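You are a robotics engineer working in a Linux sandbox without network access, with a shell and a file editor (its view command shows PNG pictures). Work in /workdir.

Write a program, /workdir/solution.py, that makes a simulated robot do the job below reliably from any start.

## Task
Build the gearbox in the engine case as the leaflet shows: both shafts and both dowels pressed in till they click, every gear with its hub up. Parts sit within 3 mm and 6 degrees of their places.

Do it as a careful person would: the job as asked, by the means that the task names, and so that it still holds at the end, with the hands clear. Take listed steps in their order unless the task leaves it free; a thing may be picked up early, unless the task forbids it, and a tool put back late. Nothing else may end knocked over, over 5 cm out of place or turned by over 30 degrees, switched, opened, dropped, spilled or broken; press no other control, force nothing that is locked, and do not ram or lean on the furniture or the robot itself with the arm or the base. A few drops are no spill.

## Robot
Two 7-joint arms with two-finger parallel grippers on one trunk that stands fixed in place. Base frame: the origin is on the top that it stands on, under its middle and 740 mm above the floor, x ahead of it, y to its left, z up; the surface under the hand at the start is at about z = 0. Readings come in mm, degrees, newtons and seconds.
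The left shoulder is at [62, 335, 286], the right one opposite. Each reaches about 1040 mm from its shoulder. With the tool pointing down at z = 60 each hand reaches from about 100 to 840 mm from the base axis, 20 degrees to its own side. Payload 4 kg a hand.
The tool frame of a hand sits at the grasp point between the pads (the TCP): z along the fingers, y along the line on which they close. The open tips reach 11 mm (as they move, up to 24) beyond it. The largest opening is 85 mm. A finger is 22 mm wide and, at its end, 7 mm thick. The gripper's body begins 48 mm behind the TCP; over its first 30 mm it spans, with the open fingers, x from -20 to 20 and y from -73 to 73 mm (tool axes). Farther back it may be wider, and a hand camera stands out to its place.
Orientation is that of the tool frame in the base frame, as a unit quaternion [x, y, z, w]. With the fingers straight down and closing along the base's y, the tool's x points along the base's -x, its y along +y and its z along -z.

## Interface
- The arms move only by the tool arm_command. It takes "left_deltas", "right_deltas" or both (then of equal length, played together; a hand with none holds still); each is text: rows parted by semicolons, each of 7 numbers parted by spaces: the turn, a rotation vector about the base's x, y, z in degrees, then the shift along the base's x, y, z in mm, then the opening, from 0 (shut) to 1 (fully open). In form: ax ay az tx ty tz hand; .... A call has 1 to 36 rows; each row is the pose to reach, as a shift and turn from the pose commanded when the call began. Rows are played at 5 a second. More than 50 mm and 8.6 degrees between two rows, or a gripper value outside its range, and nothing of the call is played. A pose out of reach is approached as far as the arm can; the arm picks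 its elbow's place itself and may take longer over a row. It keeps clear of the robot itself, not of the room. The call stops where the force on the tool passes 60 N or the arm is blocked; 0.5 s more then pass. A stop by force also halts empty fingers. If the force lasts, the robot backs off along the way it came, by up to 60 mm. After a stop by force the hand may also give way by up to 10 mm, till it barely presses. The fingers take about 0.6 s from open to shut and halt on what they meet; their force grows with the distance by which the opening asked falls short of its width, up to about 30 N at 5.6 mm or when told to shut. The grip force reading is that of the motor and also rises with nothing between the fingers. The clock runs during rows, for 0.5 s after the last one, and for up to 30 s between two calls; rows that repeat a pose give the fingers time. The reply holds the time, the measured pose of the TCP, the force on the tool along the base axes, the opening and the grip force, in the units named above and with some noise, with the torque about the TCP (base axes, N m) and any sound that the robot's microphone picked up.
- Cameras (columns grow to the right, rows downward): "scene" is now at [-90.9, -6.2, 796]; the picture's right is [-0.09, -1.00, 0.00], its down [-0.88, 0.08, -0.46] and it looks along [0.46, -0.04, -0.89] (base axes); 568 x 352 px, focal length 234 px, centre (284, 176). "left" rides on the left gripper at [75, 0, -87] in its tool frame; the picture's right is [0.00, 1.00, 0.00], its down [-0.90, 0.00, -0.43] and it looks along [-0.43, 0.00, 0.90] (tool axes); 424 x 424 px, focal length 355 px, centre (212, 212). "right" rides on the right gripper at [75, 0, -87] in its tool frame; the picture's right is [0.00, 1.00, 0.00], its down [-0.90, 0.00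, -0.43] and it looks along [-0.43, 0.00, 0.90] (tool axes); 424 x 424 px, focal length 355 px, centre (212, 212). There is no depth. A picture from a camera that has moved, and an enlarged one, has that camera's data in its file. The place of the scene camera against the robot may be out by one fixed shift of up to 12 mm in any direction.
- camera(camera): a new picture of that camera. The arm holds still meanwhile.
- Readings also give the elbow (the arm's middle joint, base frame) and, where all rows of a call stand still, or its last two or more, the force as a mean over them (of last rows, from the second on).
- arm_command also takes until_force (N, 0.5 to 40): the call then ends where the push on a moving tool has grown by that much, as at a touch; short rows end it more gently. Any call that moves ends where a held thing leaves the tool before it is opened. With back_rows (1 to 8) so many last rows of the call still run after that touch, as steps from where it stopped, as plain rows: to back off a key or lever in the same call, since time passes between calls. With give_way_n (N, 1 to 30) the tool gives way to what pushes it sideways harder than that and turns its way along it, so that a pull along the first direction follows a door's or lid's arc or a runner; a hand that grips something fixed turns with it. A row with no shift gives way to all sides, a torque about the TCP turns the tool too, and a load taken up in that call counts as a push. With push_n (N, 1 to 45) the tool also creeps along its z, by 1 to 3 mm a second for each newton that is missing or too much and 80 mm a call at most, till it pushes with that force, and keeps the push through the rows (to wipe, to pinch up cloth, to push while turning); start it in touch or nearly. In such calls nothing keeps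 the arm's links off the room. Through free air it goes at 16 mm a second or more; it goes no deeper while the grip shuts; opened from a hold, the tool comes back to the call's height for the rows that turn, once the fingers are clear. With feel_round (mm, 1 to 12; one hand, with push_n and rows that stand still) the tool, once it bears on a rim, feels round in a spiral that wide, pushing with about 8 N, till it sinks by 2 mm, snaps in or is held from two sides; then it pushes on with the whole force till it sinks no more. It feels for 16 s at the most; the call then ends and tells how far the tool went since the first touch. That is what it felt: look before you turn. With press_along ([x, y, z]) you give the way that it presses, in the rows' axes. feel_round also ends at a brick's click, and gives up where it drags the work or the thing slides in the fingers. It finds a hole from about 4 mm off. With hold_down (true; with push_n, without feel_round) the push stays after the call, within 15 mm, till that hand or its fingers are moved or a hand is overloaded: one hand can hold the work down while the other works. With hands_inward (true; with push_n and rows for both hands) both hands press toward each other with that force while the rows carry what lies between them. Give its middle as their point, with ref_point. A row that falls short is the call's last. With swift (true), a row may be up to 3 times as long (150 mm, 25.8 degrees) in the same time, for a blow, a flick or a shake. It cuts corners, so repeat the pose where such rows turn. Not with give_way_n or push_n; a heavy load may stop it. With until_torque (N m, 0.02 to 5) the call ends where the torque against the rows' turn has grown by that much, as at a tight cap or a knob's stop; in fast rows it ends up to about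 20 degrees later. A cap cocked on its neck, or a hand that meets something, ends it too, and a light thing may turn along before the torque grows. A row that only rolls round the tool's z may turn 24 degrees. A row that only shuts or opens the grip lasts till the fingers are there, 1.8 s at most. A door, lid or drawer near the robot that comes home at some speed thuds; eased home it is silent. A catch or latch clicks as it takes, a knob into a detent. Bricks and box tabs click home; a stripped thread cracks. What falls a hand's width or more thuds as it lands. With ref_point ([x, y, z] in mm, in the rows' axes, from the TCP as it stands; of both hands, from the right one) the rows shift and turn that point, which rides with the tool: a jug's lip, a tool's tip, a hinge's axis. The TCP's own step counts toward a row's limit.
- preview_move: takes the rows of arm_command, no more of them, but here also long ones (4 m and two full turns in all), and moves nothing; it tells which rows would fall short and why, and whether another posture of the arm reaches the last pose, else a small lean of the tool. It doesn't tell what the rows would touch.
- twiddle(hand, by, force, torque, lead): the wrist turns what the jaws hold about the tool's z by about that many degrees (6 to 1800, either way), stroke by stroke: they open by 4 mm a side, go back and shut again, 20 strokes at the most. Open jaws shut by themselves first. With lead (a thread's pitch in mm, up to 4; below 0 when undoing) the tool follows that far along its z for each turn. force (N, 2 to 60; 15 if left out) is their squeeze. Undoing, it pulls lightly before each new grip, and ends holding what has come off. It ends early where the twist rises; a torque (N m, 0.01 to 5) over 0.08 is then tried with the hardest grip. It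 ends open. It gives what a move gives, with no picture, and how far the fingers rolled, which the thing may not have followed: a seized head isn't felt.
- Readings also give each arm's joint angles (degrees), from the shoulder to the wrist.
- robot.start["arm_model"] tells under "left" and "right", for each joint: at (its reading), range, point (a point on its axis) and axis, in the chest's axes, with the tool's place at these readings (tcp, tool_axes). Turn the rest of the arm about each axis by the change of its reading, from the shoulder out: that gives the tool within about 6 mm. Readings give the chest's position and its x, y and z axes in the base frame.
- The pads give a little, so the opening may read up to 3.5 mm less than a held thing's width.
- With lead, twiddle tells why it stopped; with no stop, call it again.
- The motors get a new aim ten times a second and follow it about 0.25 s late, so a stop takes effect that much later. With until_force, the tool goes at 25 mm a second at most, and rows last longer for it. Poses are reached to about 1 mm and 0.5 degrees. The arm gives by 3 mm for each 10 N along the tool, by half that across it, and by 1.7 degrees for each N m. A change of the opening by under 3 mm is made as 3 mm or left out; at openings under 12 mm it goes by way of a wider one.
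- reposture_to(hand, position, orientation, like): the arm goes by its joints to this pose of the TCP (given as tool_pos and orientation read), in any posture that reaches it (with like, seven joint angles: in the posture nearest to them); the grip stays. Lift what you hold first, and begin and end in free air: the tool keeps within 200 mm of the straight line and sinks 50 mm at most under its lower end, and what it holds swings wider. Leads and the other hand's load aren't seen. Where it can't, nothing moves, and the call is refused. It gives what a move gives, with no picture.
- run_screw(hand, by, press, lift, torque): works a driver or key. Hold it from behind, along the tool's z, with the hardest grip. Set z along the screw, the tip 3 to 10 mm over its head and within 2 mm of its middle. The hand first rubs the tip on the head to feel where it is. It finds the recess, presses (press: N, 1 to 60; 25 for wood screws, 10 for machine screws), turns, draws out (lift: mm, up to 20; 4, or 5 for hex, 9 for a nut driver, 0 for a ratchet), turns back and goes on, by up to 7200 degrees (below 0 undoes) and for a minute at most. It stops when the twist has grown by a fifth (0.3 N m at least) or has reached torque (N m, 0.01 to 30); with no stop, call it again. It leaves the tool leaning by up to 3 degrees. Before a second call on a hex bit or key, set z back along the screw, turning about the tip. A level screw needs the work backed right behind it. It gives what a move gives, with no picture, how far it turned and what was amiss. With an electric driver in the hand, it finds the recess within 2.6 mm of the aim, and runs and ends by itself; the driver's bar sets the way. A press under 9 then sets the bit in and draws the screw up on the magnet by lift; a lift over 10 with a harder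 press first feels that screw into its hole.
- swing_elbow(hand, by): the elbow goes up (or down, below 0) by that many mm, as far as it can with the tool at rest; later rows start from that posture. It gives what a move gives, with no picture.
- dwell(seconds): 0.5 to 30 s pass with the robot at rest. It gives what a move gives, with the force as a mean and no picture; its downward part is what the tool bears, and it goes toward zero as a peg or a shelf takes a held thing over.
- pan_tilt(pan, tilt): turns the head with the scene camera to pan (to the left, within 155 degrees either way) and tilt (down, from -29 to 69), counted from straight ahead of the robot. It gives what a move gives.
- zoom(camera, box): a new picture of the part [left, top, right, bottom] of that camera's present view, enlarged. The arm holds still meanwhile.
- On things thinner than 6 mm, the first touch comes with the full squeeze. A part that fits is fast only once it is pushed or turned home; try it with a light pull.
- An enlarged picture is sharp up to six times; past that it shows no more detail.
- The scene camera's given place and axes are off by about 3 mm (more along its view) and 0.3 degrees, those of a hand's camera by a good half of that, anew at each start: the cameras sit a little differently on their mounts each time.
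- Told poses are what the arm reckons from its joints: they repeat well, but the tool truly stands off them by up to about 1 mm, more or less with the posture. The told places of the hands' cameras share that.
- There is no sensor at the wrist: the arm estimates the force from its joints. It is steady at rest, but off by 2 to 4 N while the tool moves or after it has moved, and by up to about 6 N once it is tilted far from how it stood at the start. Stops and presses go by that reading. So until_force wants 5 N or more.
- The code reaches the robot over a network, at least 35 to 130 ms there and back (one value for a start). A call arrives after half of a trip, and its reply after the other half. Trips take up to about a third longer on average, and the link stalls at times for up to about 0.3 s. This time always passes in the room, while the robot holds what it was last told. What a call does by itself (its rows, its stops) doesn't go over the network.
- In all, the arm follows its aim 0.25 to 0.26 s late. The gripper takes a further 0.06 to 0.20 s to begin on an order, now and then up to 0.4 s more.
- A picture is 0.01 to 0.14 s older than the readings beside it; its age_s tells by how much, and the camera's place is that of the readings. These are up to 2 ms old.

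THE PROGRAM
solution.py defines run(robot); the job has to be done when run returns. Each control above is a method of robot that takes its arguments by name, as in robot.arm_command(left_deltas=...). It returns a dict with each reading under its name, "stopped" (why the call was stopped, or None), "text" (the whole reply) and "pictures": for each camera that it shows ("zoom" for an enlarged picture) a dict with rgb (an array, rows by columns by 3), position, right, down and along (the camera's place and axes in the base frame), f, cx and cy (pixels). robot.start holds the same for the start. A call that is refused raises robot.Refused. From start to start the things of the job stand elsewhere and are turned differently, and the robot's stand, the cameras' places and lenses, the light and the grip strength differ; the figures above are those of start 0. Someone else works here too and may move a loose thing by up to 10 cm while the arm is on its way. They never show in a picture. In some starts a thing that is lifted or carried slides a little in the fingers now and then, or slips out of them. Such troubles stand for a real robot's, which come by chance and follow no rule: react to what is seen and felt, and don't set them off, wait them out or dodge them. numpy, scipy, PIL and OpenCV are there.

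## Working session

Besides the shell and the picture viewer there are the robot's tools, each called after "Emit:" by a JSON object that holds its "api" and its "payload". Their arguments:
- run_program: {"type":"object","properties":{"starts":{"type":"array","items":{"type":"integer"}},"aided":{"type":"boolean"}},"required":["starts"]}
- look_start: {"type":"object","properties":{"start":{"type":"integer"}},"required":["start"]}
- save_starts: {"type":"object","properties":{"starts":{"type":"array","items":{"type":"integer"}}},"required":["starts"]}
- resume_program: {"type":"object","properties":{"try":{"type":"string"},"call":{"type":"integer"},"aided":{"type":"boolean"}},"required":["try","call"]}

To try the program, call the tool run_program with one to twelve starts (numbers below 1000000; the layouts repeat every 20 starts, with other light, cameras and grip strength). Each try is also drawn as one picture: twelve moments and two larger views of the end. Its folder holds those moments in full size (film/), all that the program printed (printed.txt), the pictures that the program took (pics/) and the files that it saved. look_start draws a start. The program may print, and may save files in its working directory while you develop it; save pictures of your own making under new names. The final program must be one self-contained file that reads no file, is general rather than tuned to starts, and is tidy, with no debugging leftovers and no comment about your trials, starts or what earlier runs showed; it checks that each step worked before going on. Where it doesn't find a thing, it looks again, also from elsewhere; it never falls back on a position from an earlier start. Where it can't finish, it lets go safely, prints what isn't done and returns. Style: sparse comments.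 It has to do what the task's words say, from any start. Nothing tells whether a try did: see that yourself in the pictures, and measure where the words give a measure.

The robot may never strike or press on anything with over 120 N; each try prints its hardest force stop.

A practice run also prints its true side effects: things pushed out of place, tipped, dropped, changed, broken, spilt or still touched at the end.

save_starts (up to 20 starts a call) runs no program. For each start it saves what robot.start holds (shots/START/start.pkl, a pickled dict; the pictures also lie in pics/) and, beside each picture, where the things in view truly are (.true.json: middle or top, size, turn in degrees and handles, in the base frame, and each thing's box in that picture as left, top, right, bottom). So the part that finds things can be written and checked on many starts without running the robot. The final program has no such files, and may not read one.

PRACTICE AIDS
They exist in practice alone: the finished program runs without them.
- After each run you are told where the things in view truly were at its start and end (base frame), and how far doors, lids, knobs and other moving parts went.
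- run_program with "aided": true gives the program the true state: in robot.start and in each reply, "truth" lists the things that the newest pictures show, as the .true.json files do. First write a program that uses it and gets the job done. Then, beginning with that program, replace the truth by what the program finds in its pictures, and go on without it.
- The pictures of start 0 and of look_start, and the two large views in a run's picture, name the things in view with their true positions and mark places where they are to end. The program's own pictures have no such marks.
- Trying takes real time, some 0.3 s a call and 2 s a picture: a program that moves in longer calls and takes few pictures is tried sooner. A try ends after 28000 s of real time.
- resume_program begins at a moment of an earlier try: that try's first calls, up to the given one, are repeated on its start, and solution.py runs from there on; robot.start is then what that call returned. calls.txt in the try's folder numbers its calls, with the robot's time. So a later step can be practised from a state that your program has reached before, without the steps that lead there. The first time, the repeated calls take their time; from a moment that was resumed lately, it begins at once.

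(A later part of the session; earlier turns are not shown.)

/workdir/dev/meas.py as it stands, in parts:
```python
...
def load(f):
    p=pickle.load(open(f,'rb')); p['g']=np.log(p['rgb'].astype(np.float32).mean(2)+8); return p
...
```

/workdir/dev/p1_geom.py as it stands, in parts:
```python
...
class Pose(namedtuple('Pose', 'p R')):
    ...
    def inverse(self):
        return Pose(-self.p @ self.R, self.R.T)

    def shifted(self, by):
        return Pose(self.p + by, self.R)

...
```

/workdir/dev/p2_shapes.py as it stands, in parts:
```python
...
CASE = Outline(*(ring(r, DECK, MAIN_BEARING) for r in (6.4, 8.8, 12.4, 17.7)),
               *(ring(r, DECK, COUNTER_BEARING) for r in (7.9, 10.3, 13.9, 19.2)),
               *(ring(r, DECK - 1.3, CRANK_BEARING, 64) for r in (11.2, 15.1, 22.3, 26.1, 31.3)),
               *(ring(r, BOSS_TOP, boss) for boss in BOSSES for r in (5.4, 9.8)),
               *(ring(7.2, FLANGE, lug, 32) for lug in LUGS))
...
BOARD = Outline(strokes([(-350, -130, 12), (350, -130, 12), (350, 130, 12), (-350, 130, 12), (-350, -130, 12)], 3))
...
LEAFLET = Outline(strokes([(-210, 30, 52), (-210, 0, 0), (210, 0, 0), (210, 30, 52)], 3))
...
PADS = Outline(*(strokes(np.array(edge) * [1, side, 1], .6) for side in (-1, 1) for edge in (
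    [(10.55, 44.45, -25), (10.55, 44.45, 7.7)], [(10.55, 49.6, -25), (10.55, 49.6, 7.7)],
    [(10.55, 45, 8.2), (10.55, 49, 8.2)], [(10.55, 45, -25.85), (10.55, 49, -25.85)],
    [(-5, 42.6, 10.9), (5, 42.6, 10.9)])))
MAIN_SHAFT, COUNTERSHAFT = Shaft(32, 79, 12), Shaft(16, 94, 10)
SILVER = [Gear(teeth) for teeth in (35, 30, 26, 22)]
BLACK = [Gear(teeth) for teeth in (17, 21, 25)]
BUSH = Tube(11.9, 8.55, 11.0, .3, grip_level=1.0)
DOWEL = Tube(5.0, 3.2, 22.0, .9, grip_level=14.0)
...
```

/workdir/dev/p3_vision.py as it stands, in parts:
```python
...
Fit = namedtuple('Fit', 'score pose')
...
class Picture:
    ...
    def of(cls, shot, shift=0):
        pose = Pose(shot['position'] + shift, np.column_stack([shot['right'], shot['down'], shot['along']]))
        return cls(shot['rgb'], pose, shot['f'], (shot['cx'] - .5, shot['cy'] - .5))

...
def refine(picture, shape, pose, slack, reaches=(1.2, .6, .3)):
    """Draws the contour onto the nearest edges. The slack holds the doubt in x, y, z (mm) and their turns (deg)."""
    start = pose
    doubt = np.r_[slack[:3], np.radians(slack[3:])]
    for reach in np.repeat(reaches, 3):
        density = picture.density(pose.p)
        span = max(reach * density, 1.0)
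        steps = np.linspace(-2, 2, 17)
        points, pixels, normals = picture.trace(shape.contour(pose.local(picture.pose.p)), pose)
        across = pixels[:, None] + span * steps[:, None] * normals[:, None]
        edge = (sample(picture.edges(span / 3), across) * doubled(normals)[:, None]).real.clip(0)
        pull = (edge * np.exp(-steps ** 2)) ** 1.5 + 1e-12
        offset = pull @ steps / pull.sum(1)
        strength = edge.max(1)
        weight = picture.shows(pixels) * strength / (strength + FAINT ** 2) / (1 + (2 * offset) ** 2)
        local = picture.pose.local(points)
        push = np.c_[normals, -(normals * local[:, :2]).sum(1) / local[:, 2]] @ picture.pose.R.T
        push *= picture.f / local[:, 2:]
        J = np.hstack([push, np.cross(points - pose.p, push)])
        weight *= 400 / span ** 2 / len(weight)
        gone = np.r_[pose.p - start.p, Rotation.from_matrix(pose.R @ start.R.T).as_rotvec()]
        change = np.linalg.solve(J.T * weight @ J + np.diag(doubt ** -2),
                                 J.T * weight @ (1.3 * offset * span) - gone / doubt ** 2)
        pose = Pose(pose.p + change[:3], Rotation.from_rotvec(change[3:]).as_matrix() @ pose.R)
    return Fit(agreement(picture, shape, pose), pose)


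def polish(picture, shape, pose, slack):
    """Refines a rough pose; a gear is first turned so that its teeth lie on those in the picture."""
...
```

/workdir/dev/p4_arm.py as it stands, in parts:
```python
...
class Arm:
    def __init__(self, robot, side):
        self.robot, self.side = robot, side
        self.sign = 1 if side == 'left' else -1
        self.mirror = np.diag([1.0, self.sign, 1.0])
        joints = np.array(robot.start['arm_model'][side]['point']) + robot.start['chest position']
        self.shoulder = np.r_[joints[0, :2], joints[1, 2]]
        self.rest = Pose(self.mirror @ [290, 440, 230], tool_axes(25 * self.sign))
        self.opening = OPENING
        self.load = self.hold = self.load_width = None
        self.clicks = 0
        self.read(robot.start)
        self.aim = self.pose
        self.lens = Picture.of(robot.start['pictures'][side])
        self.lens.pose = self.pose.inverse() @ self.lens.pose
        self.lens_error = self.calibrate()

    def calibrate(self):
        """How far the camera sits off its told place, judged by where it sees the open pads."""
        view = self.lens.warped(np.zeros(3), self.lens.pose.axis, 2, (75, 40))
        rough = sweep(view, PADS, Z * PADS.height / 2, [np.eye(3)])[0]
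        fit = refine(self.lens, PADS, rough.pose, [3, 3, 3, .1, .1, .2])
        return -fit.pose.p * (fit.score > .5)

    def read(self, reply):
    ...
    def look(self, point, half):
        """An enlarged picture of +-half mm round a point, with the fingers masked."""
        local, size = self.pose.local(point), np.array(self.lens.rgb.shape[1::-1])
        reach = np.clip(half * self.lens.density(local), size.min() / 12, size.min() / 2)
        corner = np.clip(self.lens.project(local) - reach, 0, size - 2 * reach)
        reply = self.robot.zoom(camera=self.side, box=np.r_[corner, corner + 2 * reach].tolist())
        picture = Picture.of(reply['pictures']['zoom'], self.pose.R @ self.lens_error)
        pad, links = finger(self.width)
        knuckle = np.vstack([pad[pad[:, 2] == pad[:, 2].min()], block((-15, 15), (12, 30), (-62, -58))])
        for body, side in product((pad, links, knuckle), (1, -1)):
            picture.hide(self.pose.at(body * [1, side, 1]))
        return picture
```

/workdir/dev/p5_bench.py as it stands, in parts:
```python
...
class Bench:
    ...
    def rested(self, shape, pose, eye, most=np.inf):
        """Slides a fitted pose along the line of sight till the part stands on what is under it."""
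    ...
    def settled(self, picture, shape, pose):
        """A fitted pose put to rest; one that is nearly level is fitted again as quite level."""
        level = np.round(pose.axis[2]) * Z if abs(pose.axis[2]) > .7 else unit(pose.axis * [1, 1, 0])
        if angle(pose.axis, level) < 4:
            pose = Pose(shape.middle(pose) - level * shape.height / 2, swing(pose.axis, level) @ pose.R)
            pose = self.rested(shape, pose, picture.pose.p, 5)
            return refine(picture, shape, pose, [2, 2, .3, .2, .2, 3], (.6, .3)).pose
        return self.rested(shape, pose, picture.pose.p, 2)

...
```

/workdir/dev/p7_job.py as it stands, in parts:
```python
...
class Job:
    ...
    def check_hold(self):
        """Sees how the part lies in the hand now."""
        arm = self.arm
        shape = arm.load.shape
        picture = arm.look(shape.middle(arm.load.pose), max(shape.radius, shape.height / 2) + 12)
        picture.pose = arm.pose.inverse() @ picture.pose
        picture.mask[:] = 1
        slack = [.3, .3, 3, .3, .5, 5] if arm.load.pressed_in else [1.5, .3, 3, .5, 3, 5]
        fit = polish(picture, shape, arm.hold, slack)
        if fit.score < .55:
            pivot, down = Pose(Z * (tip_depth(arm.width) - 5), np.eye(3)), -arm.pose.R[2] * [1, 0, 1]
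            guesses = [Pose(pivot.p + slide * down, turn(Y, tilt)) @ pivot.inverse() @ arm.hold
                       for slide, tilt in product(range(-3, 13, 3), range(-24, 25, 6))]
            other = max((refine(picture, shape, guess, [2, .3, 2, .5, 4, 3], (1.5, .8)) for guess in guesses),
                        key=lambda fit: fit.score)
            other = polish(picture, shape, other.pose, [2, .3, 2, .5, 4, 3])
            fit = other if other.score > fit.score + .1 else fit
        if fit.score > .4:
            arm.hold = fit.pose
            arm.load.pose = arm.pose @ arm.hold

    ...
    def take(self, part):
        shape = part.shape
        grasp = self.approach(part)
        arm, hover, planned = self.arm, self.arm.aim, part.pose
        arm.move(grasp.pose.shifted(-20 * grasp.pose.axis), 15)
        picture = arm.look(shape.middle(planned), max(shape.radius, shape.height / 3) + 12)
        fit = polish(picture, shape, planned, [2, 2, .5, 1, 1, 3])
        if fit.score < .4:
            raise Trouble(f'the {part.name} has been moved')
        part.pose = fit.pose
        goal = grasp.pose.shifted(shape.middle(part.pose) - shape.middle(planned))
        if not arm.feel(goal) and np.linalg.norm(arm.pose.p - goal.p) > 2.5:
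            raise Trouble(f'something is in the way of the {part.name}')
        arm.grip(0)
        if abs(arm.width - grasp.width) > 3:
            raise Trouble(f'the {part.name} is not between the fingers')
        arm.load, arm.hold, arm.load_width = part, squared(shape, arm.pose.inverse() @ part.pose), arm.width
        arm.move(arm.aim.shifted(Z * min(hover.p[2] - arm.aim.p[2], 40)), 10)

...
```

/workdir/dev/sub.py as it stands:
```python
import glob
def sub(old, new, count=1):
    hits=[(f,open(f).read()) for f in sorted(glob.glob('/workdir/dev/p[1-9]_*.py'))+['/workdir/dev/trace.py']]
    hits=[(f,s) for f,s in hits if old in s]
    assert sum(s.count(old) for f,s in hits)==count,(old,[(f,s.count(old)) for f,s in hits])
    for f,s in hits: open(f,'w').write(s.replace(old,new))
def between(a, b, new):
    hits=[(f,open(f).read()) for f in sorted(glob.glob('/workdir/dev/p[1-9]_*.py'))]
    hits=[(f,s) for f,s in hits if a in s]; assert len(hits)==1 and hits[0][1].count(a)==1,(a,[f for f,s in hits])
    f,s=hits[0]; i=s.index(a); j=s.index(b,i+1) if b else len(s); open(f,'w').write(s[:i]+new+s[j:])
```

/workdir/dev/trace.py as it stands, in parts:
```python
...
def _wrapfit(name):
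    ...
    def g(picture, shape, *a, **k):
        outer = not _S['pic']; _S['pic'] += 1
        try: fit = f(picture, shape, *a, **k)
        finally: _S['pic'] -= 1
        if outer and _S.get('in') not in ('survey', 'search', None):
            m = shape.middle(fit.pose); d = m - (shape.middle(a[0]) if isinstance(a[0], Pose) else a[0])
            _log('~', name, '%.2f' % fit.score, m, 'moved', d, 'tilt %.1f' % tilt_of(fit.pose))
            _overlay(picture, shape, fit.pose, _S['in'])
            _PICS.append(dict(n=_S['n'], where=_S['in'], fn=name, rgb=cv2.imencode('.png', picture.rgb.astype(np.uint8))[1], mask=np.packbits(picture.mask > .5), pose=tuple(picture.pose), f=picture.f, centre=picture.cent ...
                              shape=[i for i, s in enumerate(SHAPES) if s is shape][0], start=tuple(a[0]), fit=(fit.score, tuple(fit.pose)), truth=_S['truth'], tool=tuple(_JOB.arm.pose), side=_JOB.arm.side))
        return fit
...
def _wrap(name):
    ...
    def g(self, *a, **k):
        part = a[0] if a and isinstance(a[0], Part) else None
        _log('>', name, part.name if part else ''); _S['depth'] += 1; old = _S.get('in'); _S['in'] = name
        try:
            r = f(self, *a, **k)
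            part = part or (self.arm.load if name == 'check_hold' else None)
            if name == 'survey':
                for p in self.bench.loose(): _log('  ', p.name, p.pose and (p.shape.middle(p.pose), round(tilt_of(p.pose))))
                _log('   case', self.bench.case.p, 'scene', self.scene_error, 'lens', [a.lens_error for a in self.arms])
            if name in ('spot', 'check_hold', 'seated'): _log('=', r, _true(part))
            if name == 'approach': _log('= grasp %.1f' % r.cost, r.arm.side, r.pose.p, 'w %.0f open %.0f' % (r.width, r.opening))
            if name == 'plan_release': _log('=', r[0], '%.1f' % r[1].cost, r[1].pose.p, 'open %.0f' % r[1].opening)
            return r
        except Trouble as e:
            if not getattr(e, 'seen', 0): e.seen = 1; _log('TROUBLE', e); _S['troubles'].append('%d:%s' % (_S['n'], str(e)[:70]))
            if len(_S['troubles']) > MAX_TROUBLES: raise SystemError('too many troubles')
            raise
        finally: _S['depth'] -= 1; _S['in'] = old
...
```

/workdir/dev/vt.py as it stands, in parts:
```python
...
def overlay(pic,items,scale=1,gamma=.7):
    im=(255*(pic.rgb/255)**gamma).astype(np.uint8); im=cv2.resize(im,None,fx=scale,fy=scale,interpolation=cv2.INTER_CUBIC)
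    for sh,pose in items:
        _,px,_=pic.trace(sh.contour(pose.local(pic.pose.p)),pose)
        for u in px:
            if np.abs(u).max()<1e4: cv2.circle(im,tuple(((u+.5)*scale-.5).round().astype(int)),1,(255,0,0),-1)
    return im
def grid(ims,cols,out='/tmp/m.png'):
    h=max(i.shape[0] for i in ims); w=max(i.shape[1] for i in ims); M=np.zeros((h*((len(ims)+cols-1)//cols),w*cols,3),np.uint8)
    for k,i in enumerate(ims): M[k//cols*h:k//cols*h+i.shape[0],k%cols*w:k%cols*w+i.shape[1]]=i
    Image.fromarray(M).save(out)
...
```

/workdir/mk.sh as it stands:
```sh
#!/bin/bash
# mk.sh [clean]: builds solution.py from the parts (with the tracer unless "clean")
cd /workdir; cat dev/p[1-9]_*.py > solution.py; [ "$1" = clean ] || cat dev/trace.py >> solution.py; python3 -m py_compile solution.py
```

```bash
cd /workdir; cat runs/014_start0/log.txt | cut -c1-230 | sed -n '52,135p'
```

```text
 31  54.9     = fit 0.3 [326.2 -61.4  88.7] open 29
 31  54.9    > travel 
 32  57.2     . arm r  [326.3 -61.2 136.4] az120 t0.4 F [ 0.9  1.5 -1.7] w 16.7 
 32  57.2    > find_case 
 33  57.2     ~ refine 0.87 [325.8 -60.7  27.9] moved [-0.4  0.7  0.9] tilt 0.2
 33  57.2    > check_hold 
 34  57.2     ~ polish 0.50 [ 2.3  0.8 11.1] moved [ 2.4  0.8 -2.6] tilt 177.9
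 34  57.2     ~ refine 0.40 [5.2 0.3 9.7] moved [ 3.   0.3 -1.5] tilt 157.1
 34  57.2     ~ refine 0.41 [ 3.7  0.2 12.3] moved [1.9 0.2 1.3] tilt 164.9
 34  57.2     ~ refine 0.37 [ 4.   0.2 10.6] moved [ 2.9  0.2 -0.2] tilt 169.8
 34  57.2     ~ refine 0.53 [6.3 0.1 5.1] moved [ 5.8  0.1 -5.6] tilt 172.1
 34  57.2     ~ refine 0.51 [4.9 0.4 4.9] moved [ 5.   0.4 -5.8] tilt 177.7
 34  57.2     ~ refine 0.49 [3.6 0.6 6.1] moved [ 4.3  0.6 -4.6] tilt 177.7
 34  57.2     ~ refine 0.61 [2.1 0.9 7. ] moved [ 3.4  0.9 -3.9] tilt 172.0
 34  57.2     ~ refine 0.46 [-1.1  0.7 10.2] moved [ 0.8  0.7 -0.9] tilt 162.9
 34  57.2     ~ refine 0.46 [-2.1  0.8 11.7] moved [0.3 0.8 0.4] tilt 155.2
 34  57.2     ~ refine 0.41 [ 6.3  0.2 12.6] moved [ 4.   0.2 -1.6] tilt 157.8
 34  57.2     ~ refine 0.41 [ 3.3  0.2 15.5] moved [1.6 0.2 1.5] tilt 164.1
 34  57.2     ~ refine 0.38 [ 3.7  0.2 12.8] moved [ 2.6  0.2 -1. ] tilt 168.9
 34  57.2     ~ refine 0.46 [4.9 0.2 9.3] moved [ 4.4  0.2 -4.4] tilt 172.5
 34  57.2     ~ refine 0.55 [5.9 0.2 5.3] moved [ 6.   0.2 -8.5] tilt 176.4
 34  57.2     ~ refine 0.72 [ 1.7  0.9 11.3] moved [ 2.4  0.9 -2.4] tilt 176.8
 34  57.2     ~ refine 0.52 [2.3 0.8 9.5] moved [ 3.6  0.8 -4.3] tilt 170.7
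 34  57.2     ~ refine 0.43 [-0.5  0.8 13. ] moved [ 1.4  0.8 -1. ] tilt 163.4
 34  57.2     ~ refine 0.34 [-1.6  0.7 14.1] moved [ 0.8  0.7 -0.2] tilt 153.8
 34  57.2     ~ refine 0.44 [ 7.6  0.1 12.4] moved [ 5.4  0.1 -4.8] tilt 156.5
 34  57.2     ~ refine 0.41 [ 3.3  0.2 17.9] moved [1.7 0.2 0.9] tilt 163.5
 34  57.2     ~ refine 0.38 [ 3.2  0.2 15.7] moved [ 2.1  0.2 -1.1] tilt 168.6
 34  57.2     ~ refine 0.38 [ 3.9  0.3 12.8] moved [ 3.5  0.3 -4. ] tilt 172.1
 34  57.2     ~ refine 0.48 [5.8 0.2 8.9] moved [ 5.9  0.2 -7.8] tilt 175.3
 34  57.2     ~ refine 0.67 [ 2.2  0.8 12.2] moved [ 2.9  0.8 -4.6] tilt 174.5
 34  57.2     ~ refine 0.61 [ 2.5  1.  13.4] moved [ 3.8  1.  -3.5] tilt 171.2
 34  57.2     ~ refine 0.40 [ 0.2  0.8 16.1] moved [ 2.1  0.8 -1. ] tilt 160.1
 34  57.2     ~ refine 0.38 [-1.1  0.7 18.4] moved [1.3 0.7 1.1] tilt 154.6
 34  57.2     ~ refine 0.40 [ 5.8  0.2 17.8] moved [ 3.6  0.2 -2.3] tilt 156.6
 34  57.2     ~ refine 0.51 [ 4.   0.2 18.7] moved [ 2.3  0.2 -1.3] tilt 162.5
 34  57.2     ~ refine 0.46 [ 3.5  0.2 17.4] moved [ 2.4  0.2 -2.5] tilt 167.1
 34  57.2     ~ refine 0.38 [ 4.1  0.1 15.6] moved [ 3.6  0.1 -4.1] tilt 172.5
 34  57.2     ~ refine 0.42 [ 5.1  0.2 13.5] moved [ 5.3  0.2 -6.2] tilt 175.6
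 34  57.2     ~ refine 0.42 [6.8 0.2 9.9] moved [ 7.5  0.2 -9.9] tilt 179.6
 34  57.2     ~ refine 0.65 [ 2.4  1.  15.8] moved [ 3.7  1.  -4.1] tilt 167.2
 34  57.2     ~ refine 0.54 [-0.2  1.  20.1] moved [1.7 1.  0. ] tilt 162.6
 34  57.2     ~ refine 0.41 [-2.8  0.6 21.6] moved [-0.3  0.6  1.4] tilt 152.5
 34  57.2     ~ refine 0.44 [ 6.2  0.  19.7] moved [ 4.   0.  -3.5] tilt 156.1
 34  57.2     ~ refine 0.42 [ 2.9  0.2 22.4] moved [ 1.2  0.2 -0.5] tilt 162.6
 34  57.2     ~ refine 0.44 [ 4.   0.1 20.2] moved [ 2.9  0.1 -2.6] tilt 167.7
 34  57.2     ~ refine 0.38 [ 4.   0.1 18.4] moved [ 3.6  0.1 -4.3] tilt 172.9
 34  57.2     ~ refine 0.38 [ 5.5  0.1 16.6] moved [ 5.7  0.1 -6.1] tilt 177.5
 34  57.2     ~ refine 0.43 [ 6.8  0.2 14.3] moved [ 7.6  0.2 -8.4] tilt 179.2
 34  57.2     ~ refine 0.44 [-0.9  0.7 23.3] moved [0.4 0.7 0.4] tilt 166.3
 34  57.2     ~ refine 0.54 [-2.1  0.8 23.5] moved [-0.2  0.8  0.5] tilt 161.0
 34  57.2     ~ refine 0.48 [-4.4  0.6 26.4] moved [-1.9  0.6  3.2] tilt 154.7
 34  57.2     ~ refine 0.48 [ 7.5  0.2 19.8] moved [ 5.3  0.2 -6.4] tilt 155.5
 34  57.2     ~ refine 0.37 [ 2.9  0.1 25.6] moved [ 1.3  0.1 -0.4] tilt 162.8
 34  57.2     ~ refine 0.41 [ 3.6  0.1 22.8] moved [ 2.6  0.1 -3.1] tilt 167.4
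 34  57.2     ~ refine 0.39 [ 4.5  0.1 21.8] moved [ 4.1  0.1 -3.9] tilt 173.3
 34  57.2     ~ refine 0.38 [ 4.6  0.1 21.1] moved [ 4.8  0.1 -4.6] tilt 178.2
 34  57.2     ~ refine 0.33 [ 4.8  0.1 19. ] moved [ 5.6  0.1 -6.8] tilt 178.8
 34  57.2     ~ refine 0.30 [-2.7  0.3 27.8] moved [-1.3  0.3  2. ] tilt 165.9
 34  57.2     ~ refine 0.46 [-5.9  0.6 30.5] moved [-3.9  0.6  4.5] tilt 156.1
 34  57.2     ~ refine 0.48 [-5.5  0.6 29.6] moved [-3.   0.6  3.3] tilt 154.9
 34  57.2     ~ polish 0.75 [-0.2  1.3 13.9] moved [-2.   0.4  2.6] tilt 176.5
 34  57.2     = None TRUE [328.0, -63.0, 122.0] t1 err [-0.5  2.3  0.5]
 34  57.2    > plan_release 
 34  57.2     = fit 0.9 [324.  -60.5  89.7] open 29
 34  57.2    > press_in black main shaft
 35  59.7     . arm r  [323.9 -60.7 106.4] az120 t3.7 F [0.3 2.1 0.4] w 16.7 
 36  61.4     . arm r {'until_force': 8} [323.6 -60.9 103.3] az120 t3.6 F [-0.5  1.8 -0.5] w 16.7 ['stopped in row 6 (right hand): FORCE']
 37  79.5     . arm r {'push_n': 10, 'feel_round': 2.5, 'press_along': [0, 0, -1]} [323.3 -57.8  89.4] az118 t3.4 F [1.3 2.6 0.2] w 16.7 ['the right tool went since the first touch: [-0.9, 2.6, -13.5]', 'stopped in row 10 (right h
 38  81.4     . arm r {'until_force': 30} [323.3 -58.5  88.2] az118 t3.6 F [-2.  -2.7 19.5] w 16.7 ['heard: snap']
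 39  82.2     . arm r  [323.3 -58.6  88.2] az118 t3.6 F [ 1.5  0.3 -1.5] w 16.7 
 40  83.4     . arm r  [323.4 -57.4  88.2] az118 t3.6 F [1.5 1.5 1.6] w 28.9 
 41  85.4     . arm r  [323.1 -57.4 191.9] az118 t3.6 F [ 1.3  2.7 -0.6] w 29.2 
 41  85.4  > install silver countershaft
 41  85.4   > take silver countershaft
 41  85.4    > approach silver countershaft
 41  85.4     > travel 
 42  88.8      . rep r  [ 434.7 -291.5  186.3] az30 t10.1 F [0.8 2.9 1.3] w 29.2 
 43  90.2      . arm r  [ 434.8 -291.2  186.2] az30 t10.0 F [0.9 3.  1.3] w 50.8 
 43  90.2     > spot silver countershaft
 44  90.2      ~ find 0.74 [ 443.4 -289.2   77.7] moved [3.  0.  6.6] tilt 0.3
 44  90.2      ~ refine 0.74 [ 443.4 -289.2   77.7] moved [-0. -0. -0.] tilt 0.3
 44  90.2      = True TRUE [440.0, -290.0, 71.0] t0 err [3.4 0.8 6.7]
 45  92.9     . arm r  [ 443.5 -289.6  191.2] az45 t0.3 F [-0.1  2.5  0.3] w 30.0 
```

```bash
cd /workdir; cat >> dev/vt.py <<'EOF'
SHAPES = [CASE, MAIN_SHAFT, COUNTERSHAFT, *SILVER, *BLACK, BUSH, DOWEL, BOARD, LEAFLET, PADS]
class Fake:
    def __init__(s,n): s.start=pickle.load(open('/workdir/shots/%d/start.pkl'%n,'rb'))
def fits(run):
    out=[]
    for d in pickle.load(open(glob.glob('/workdir/runs/%s*/fits.pkl'%run)[0],'rb')):
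        rgb=cv2.imdecode(d['rgb'],1); p=Picture(rgb,Pose(*d['pose']),d['f'],d['centre']); p.mask=np.unpackbits(d['mask'])[:rgb.shape[0]*rgb.shape[1]].reshape(rgb.shape[:2]).astype(np.float32)
        d['pic']=p; d['shape']=SHAPES[d['shape']]; d['fit']=Fit(d['fit'][0],Pose(*d['fit'][1])); d['tool']=Pose(*d['tool']); d['start']=Pose(*d['start']) if len(d['start'])==2 else np.array(d['start']); out.append(d)
    return out
EOF
cat > /tmp/b.py <<'EOF'
exec(open('/workdir/dev/vt.py').read())
a=Arm(Fake(0),'right'); print(a.lens.pose, a.lens_error, a.lens.centre, a.lens.f)
im=overlay(a.lens,[(PADS,Pose(-a.lens_error,np.eye(3)))],3,.5)[700:1272]
F=fits('014'); d=[d for d in F if d['n']==34][0]
print(d['pic'].pose,d['pic'].f,d['pic'].centre)
im2=overlay(d['pic'],[(d['shape'],d['start'])],3,.45)[500:1272]
grid([im,im2],1)
EOF
python3 /tmp/b.py
```

```text
Pose(p=array([ 74.5 ,  -0.48, -87.7 ]), R=array([[-0.  , -0.9 , -0.43],
       [ 1.  ,  0.  , -0.  ],
       [ 0.  , -0.43,  0.9 ]])) [ 2.32 -1.24 -1.48] [211.5 211.5] 354.9
Pose(p=array([ 76.43,  -0.6 , -89.44]), R=array([[ 0.  , -0.9 , -0.43],
       [ 1.  , -0.  ,  0.  ],
       [-0.  , -0.43,  0.9 ]])) 391.3 [210.2 189.7]
```

View /tmp/m.png

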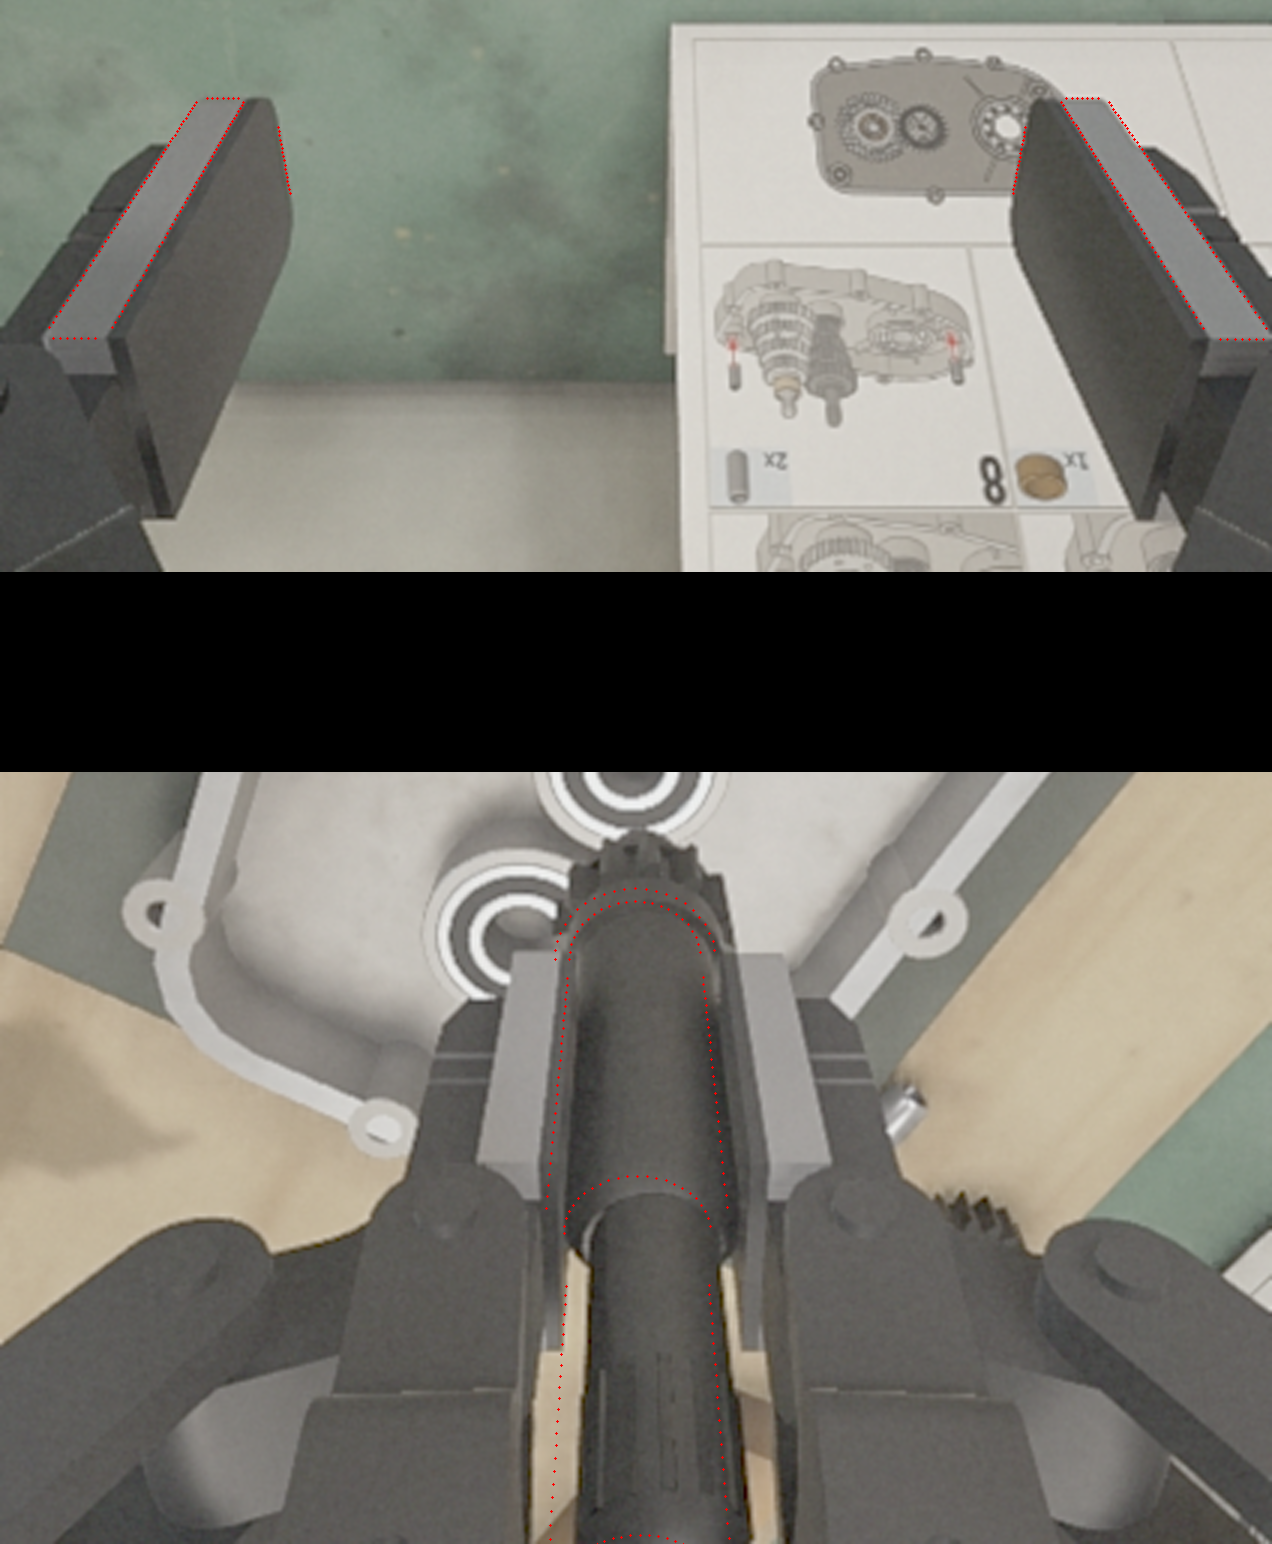

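```bash
cd /workdir; cat > /tmp/b.py <<'EOF'
exec(open('/workdir/dev/vt.py').read())
np.set_printoptions(precision=3)
for n in range(8):
    for s in('left','right'):
        a=Arm(Fake(n),s); print(n,s,a.lens.pose.p,a.lens.pose.R[:,2],a.lens.pose.R[:,0], a.lens_error)
a=Arm(Fake(0),'right')
seen=set()
for d in fits('014')+fits('013'):
    if d['where']=='check_hold' or (d['n'],d['tool'].p[0]) in seen: continue
    seen.add((d['n'],d['tool'].p[0]))
    q=d['tool'].inverse()@d['pic'].pose; print(d['n'],d['where'],q.p-a.lens_error,q.R[:,2],q.R[:,0])
print(Fake(0).start['right_tool_pos'],Fake(0).start['right_orientation'],{k:v for k,v in Fake(0).start['pictures']['right'].items() if k!='rgb'})
EOF
python3 /tmp/b.py
```

```text
0 left [ 74.728  -0.572 -86.149] [-0.431  0.001  0.902] [ 0.     1.    -0.001] [-0.551  0.399  1.577]
0 right [ 74.501  -0.476 -87.701] [-0.432 -0.001  0.902] [-0.     1.     0.001] [ 2.317 -1.244 -1.475]
1 left [ 75.7    -0.372 -85.799] [-0.43  -0.     0.903] [0.001 1.    0.001] [-1.437  0.578 -4.758]
1 right [ 74.3     0.025 -87.4  ] [-0.43   0.     0.903] [-0.  1. -0.] [ 2.667 -1.284  0.898]
2 left [ 75.002  -1.05  -86.3  ] [-0.431  0.     0.902] [-0.001  1.    -0.001] [-0.471  2.078 -3.481]
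2 right [ 74.502  -0.851 -88.1  ] [-0.431  0.     0.902] [-0.001  1.    -0.001] [1.378 1.127 2.419]
3 left [ 74.803   0.501 -86.1  ] [-0.429  0.001  0.903] [ 0.001  1.    -0.001] [-0.64  -0.288 -2.74 ]
3 right [ 74.849   0.574 -88.202] [-0.429  0.     0.903] [-0.  1. -0.] [ 0.101 -0.093 -1.458]
4 left [ 74.401  -0.651 -86.2  ] [-0.431  0.     0.903] [-0.001  1.    -0.001] [-1.589  1.052  2.3  ]
4 right [ 74.   -0.4 -87.9] [-0.431  0.     0.902] [ 0.  1. -0.] [ 1.804 -0.443  0.397]
5 left [ 75.098   0.922 -86.098] [-0.429 -0.001  0.903] [-0.001  1.     0.001] [-2.379 -1.466  2.369]
5 right [ 75.423   0.851 -87.751] [-0.428 -0.001  0.904] [-0.     1.     0.001] [ 0.488 -0.514 -1.143]
6 left [ 74.3  -0.3 -86.2] [-0.431  0.001  0.903] [0.001 1.    0.   ] [ 2.773 -0.626 -0.485]
6 right [ 73.9   0.  -88.1] [-0.431  0.     0.903] [ 0.  1. -0.] [ 0.485  0.743 -0.394]
7 left [ 75.399   0.451 -86.4  ] [-0.43   0.001  0.903] [ 0.  1. -0.] [-0.948 -0.512  3.307]
7 right [ 75.776   0.524 -87.548] [-0.43   0.001  0.903] [ 0.002  1.    -0.   ] [-3.301 -0.527  0.767]
23 find_case [ 74.676   0.824 -87.605] [-0.432  0.002  0.902] [ 0.001  1.    -0.001]
25 spot [ 74.838   0.666 -87.53 ] [-0.43   0.003  0.903] [ 0.001  1.    -0.003]
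28 take [ 74.8     1.034 -87.8  ] [-0.431  0.001  0.903] [ 0.001  1.    -0.   ]
33 find_case [ 74.161   0.561 -87.969] [-0.432  0.001  0.902] [ 0.     1.    -0.001]
44 spot [ 75.765   0.789 -87.789] [-0.429  0.     0.903] [0.002 1.    0.   ]
47 take [ 75.337   0.787 -87.773] [-0.431  0.002  0.903] [ 0.     1.    -0.002]
54 find_case [ 75.17    0.974 -88.125] [-0.43   0.001  0.903] [ 0.     1.    -0.001]
69 find_case [ 75.308   0.985 -87.651] [-0.43   0.001  0.903] [ 0.001  1.    -0.001]
23 find_case [ 74.422   1.184 -88.091] [-0.43  -0.001  0.903] [-0.001  1.     0.001]
25 spot [ 75.252   0.748 -87.651] [-0.431  0.002  0.902] [ 0.001  1.    -0.002]
28 take [ 74.962   0.825 -87.652] [-0.431  0.002  0.902] [ 0.     1.    -0.003]
33 find_case [ 74.174   0.696 -87.793] [-0.43   0.001  0.903] [ 0.001  1.    -0.001]
55 spot [ 75.967   0.775 -87.669] [-0.431 -0.001  0.902] [-0.     1.     0.001]
58 take [ 75.808   0.718 -88.163] [-0.429  0.002  0.903] [ 0.001  1.    -0.002]
63 find_case [ 75.552   0.503 -87.636] [-0.43   0.002  0.903] [ 0.001  1.    -0.002]
64 find_case [ 75.551   0.503 -87.536] [-0.43   0.002  0.903] [ 0.001  1.    -0.002]
78 find_case [ 74.36    0.097 -88.032] [-0.432  0.001  0.902] [ 0.002  1.    -0.   ]
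79 find_case [ 74.36    0.097 -88.032] [-0.432  0.001  0.902] [ 0.002  1.    -0.   ]
93 find_case [ 74.315  -0.076 -87.425] [-0.432  0.001  0.902] [ 0.001  1.    -0.001]
94 find_case [ 74.315  -0.076 -87.425] [-0.432  0.001  0.902] [ 0.001  1.    -0.001]
108 find_case [ 74.37   -0.086 -87.727] [-0.431  0.001  0.903] [ 0.001  1.    -0.001]
109 find_case [ 74.418   0.001 -87.527] [-0.431  0.001  0.903] [ 0.001  1.    -0.001]
123 find_case [ 74.453   0.304 -87.828] [-0.432 -0.     0.902] [0.001 1.    0.001]
124 find_case [ 74.505   0.391 -87.928] [-0.432 -0.     0.902] [0.001 1.    0.001]
[376.6, -263.0, 308.1] [-0.001, 1.0, 0.001, 0.0] {'position': array([ 302.1, -263.8,  395.8]), 'right': array([-0.002,  1.   ,  0.001]), 'down': array([0.902, 0.001, 0.432]), 'along': array([ 0.432,  0.002, -0.902]), 'f': 354.9, 'cx': 212.0, 'cy': 212.0, 'age_s': 0.031}
```

```bash
cd /workdir; python3 - <<'EOF'
exec(open('/workdir/dev/sub.py').read())
sub('''        self.lens_error = self.calibrate()

    def calibrate(self):
        """How far the camera sits off its told place, judged by where it sees the open pads."""''','''        self.calibrate()

    def calibrate(self):
        """Corrects the camera's place on the hand by where it sees the open pads."""''')
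sub('''        return -fit.pose.p * (fit.score > .5)
''','''        if fit.score > .5:
            self.lens.pose = self.lens.pose.shifted(-fit.pose.p)
''')
sub('''        picture = Picture.of(reply['pictures']['zoom'], self.pose.R @ self.lens_error)
''','''        picture = Picture.of(reply['pictures']['zoom'])
        picture.pose = self.pose @ self.lens.pose
''')
sub("[a.lens_error for a in self.arms]","[a.lens.pose.p for a in self.arms]")
sub("if outer and _S.get('in') not in ('survey', 'search', None):","if outer and _S.get('in') not in ('survey', 'search', None) and not (name == 'refine' and _S['in'] == 'check_hold'):")
EOF
cat > /tmp/b.py <<'EOF'
exec(open('/workdir/dev/vt.py').read())
a=Arm(Fake(0),'right'); F=fits('014'); ims=[]
print(sorted({(d['n'],d['where']) for d in F}))
for n in (25,28,34,44,47,55):
    d=[d for d in F if d['n']==n][0]; p=d['pic']; sh=d['shape']
    if d['where']=='check_hold': p.pose=a.lens.pose; pose=d['start']
    else:
        p.pose=d['tool']@a.lens.pose; pose=Pose(np.array([440,-230 if sh is MAIN_SHAFT else -290,16.]),np.eye(3))
        f=refine(p,sh,pose,[3,3,.01,.001,.001,.001]); print(n,f.score,f.pose.p); pose=f.pose
    ims.append(overlay(p,[(sh,pose)],2,.6)[:,250:600])
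grid(ims,6)
EOF
python3 /tmp/b.py
```

```text
[(23, 'find_case'), (25, 'spot'), (28, 'take'), (33, 'find_case'), (34, 'check_hold'), (44, 'spot'), (47, 'take'), (54, 'find_case'), (55, 'check_hold'), (69, 'find_case'), (70, 'check_hold')]
25 0.815924794162803 [ 439.55 -229.61   16.  ]
28 0.8244457524394962 [ 439.92 -229.16   16.  ]
44 0.6936108441991673 [ 439.82 -289.58   16.  ]
47 0.7746703015593729 [ 440.24 -289.12   16.  ]
```

View /tmp/m.png

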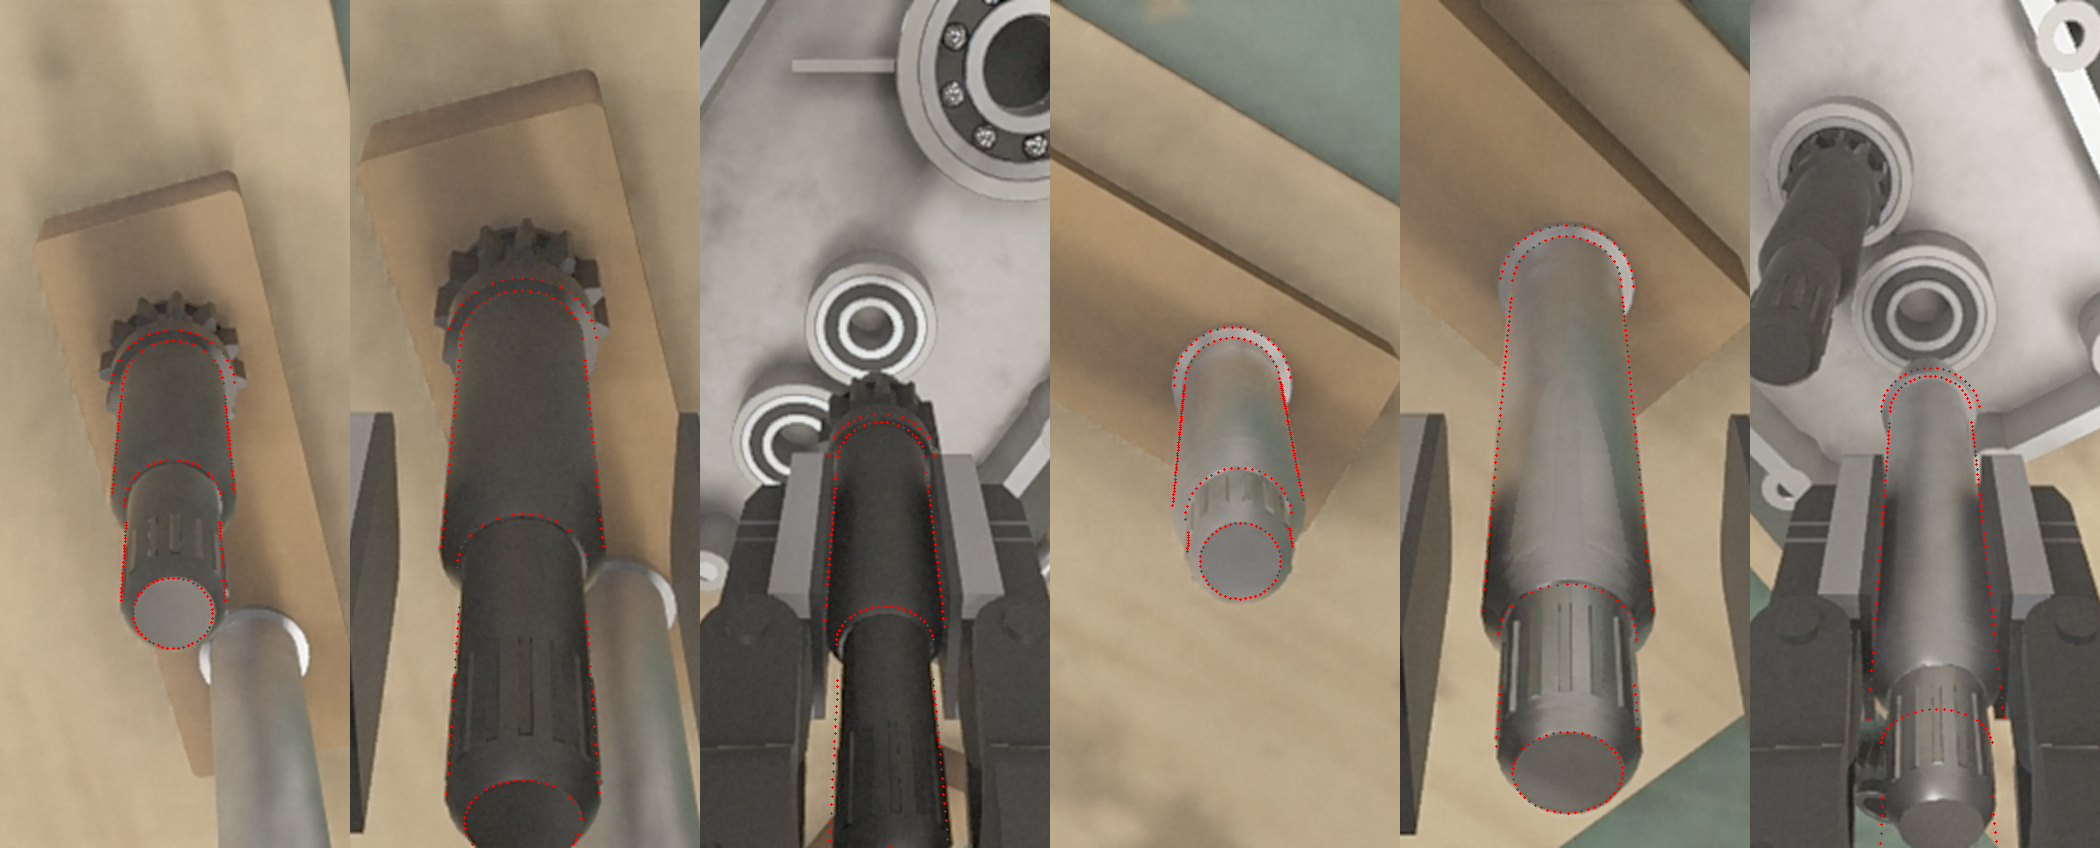

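```bash
cd /workdir; grep -n -B3 -A3 "TROUBLE" runs/014_start0/log.txt | cut -c1-200 | head -30; python3 - <<'EOF'
exec(open('/workdir/dev/sub.py').read())
sub("weight *= 400 / span ** 2 / len(weight)","weight /= max(span / 20, .05 * density) ** 2 * len(weight)")
sub('''            pose = self.rested(shape, pose, picture.pose.p, 5)
            return refine(picture, shape, pose, [2, 2, .3, .2, .2, 3], (.6, .3)).pose''','''            pose = self.rested(shape, pose, picture.pose.p, max(shape.height / 8, 5))
            return refine(picture, shape, pose, [2, 2, .05, .03, .03, 3], (1, .5, .3)).pose''')
sub("slack = [.3, .3, 3, .3, .5, 5] if arm.load.pressed_in else [1.5, .3, 3, .5, 3, 5]","slack = [.05, .2, 2, .05, .05, 5] if arm.load.pressed_in else [1.5, .3, 2, .3, 2, 5]")
sub("fit = polish(picture, shape, planned, [2, 2, .5, 1, 1, 3])","fit = polish(picture, shape, planned, [2, 2, .05, .1, .1, 3])")
EOF
./mk.sh
```

```text
210- 55 104.6     = fit 2.6 [ 326.6 -104.5   87.3] open 29
211- 55 104.6    > press_in silver countershaft
212- 56 107.2     . arm r  [ 326.5 -102.8  109.2] az60 t1.2 F [-0.3  1.6 12.4] w 16.7 
213: 56 107.2     TROUBLE the right arm did not arrive: None
214- 56 107.2   > recover 
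215- 56 107.2    > survey 
216- 56 107.2     > park 
--
303- 72 124.7     . arm r {'until_force': 8} [ 328.5 -100.   105.6] az60 t1.8 F [-0.8  0.5  3.1] w 16.7 ['stopped in row 7 (right hand): FORCE']
304- 73 142.2     . arm r {'push_n': 10, 'feel_round': 2.5, 'press_along': [0, 0, -1]} [ 330.5 -102.4  104.4] az60 t1.3 F [0.2 4.7 6.2] w 16.7 ['the right tool went since the first touch: [1.9, -2.6, 
305- 74 143.6     . arm r  [ 329.5 -104.8  131.1] az60 t1.6 F [ 1.7  2.2 -2. ] w 16.7 
306: 74 143.6     TROUBLE the right arm did not arrive: None
307- 74 143.6   > recover 
308- 74 143.6    > survey 
309- 74 143.6     > park 
310- 74 143.6      > travel 
311- 75 144.8       . arm r  [ 329.3 -105.1  165.8] az60 t1.7 F [ 0.5  1.9 -2.7] w 16.7 
312: 75 144.8       TROUBLE the right arm did not arrive: None
313- 75 144.8  Traceback (most recent call last):
314-  File "solution.py", line 1476, in g
315-    r = f(self, *a, **k)
--
353-    self.travel(self.arm.rest)
354-    ~~~~~~~~~~~^^^^^^^^^^^^^^^
355-  File "solution.py", line 1487, in g
356:    if len(_S['troubles']) > MAX_TROUBLES: raise SystemError('too many troubles')
357-                                           ^^^^^^^^^^^^^^^^^^^^^^^^^^^^^^^^^^^^^^
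358-SystemError: too many troubles
359-
```

Emit:
{"api": "run_program", "payload": {"starts": [0], "aided": true}}

```text
start 0: the program ran to its end; ended at 163 s after 105 calls; force stops 0; side effects: gb gear is still touched; picture: runs/015_start0/film.png
truly, at the start (base frame, mm): largest silver gear middle [201.0, 300.0, 15.0], turned 144.0 degrees; small black gear middle [457.0, -138.0, 20.0], turned -168.0 degrees; large silver gear middle [341.0, 234.0, 20.0], turned -17.0 degrees; middle black gear middle [275.0, -330.0, 20.0], turned -90.0 degrees; small silver gear middle [441.0, 57.0, 20.0], turned 95.0 degrees; large black gear middle [200.0, -289.0, 14.0], turned -86.0 degrees; smallest silver gear middle [233.0, 156.0, 20.0], turned 115.0 degrees; bronze bush middle [297.0, -425.0, 6.0], turned 160.0 degrees; black main shaft middle [440.0, -230.0, 71.0], turned -90.0 degrees; silver countershaft middle [440.0, -290.0, 71.0], turned -90.0 degrees; hollow dowel middle [500.0, 59.0, 5.0], turned 135.0 degrees; hollow dowel middle [420.0, -115.0, 17.0], turned -4.0 degrees; left engine case middle [321.0, -40.0, 27.0], turned -90.0 degrees; gearbox parts board middle [350.0, -40.0, 15.0], turned -90.0 degrees; gearbox leaflet middle [625.0, -40.0, 133.0], turned -90.0 degrees
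truly, at the end (base frame, mm): largest silver gear middle [325.0, -99.0, 153.0], turned -130.0 degrees; small black gear middle [457.0, -138.0, 20.0], turned -168.0 degrees; large silver gear middle [341.0, 234.0, 20.0], turned -17.0 degrees; middle black gear middle [275.0, -330.0, 20.0], turned -90.0 degrees; small silver gear middle [441.0, 57.0, 20.0], turned 95.0 degrees; large black gear middle [200.0, -289.0, 14.0], turned -86.0 degrees; smallest silver gear middle [233.0, 156.0, 20.0], turned 115.0 degrees; bronze bush middle [297.0, -425.0, 6.0], turned 160.0 degrees; black main shaft middle [325.0, -62.0, 75.0], turned -46.0 degrees; silver countershaft middle [325.0, -103.0, 75.0], turned -75.0 degrees; hollow dowel middle [500.0, 59.0, 5.0], turned 135.0 degrees; hollow dowel middle [420.0, -115.0, 17.0], turned -4.0 degrees; left engine case middle [321.0, -40.0, 27.0], turned -90.0 degrees; gearbox parts board middle [350.0, -40.0, 15.0], turned -90.0 degrees; gearbox leaflet middle [625.0, -40.0, 133.0], turned -90.0 degrees
ise SystemError('too many troubles')
                                           ^^^^^^^^^^^^^^^^^^^^^^^^^^^^^^^^^^^^^^
SystemError: too many troubles

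fitted 2, 105 calls, sim 163 s, real 90 s ['79:the case is not where it was', '92:the case is not where it was', '105:the case is not where it was']
```

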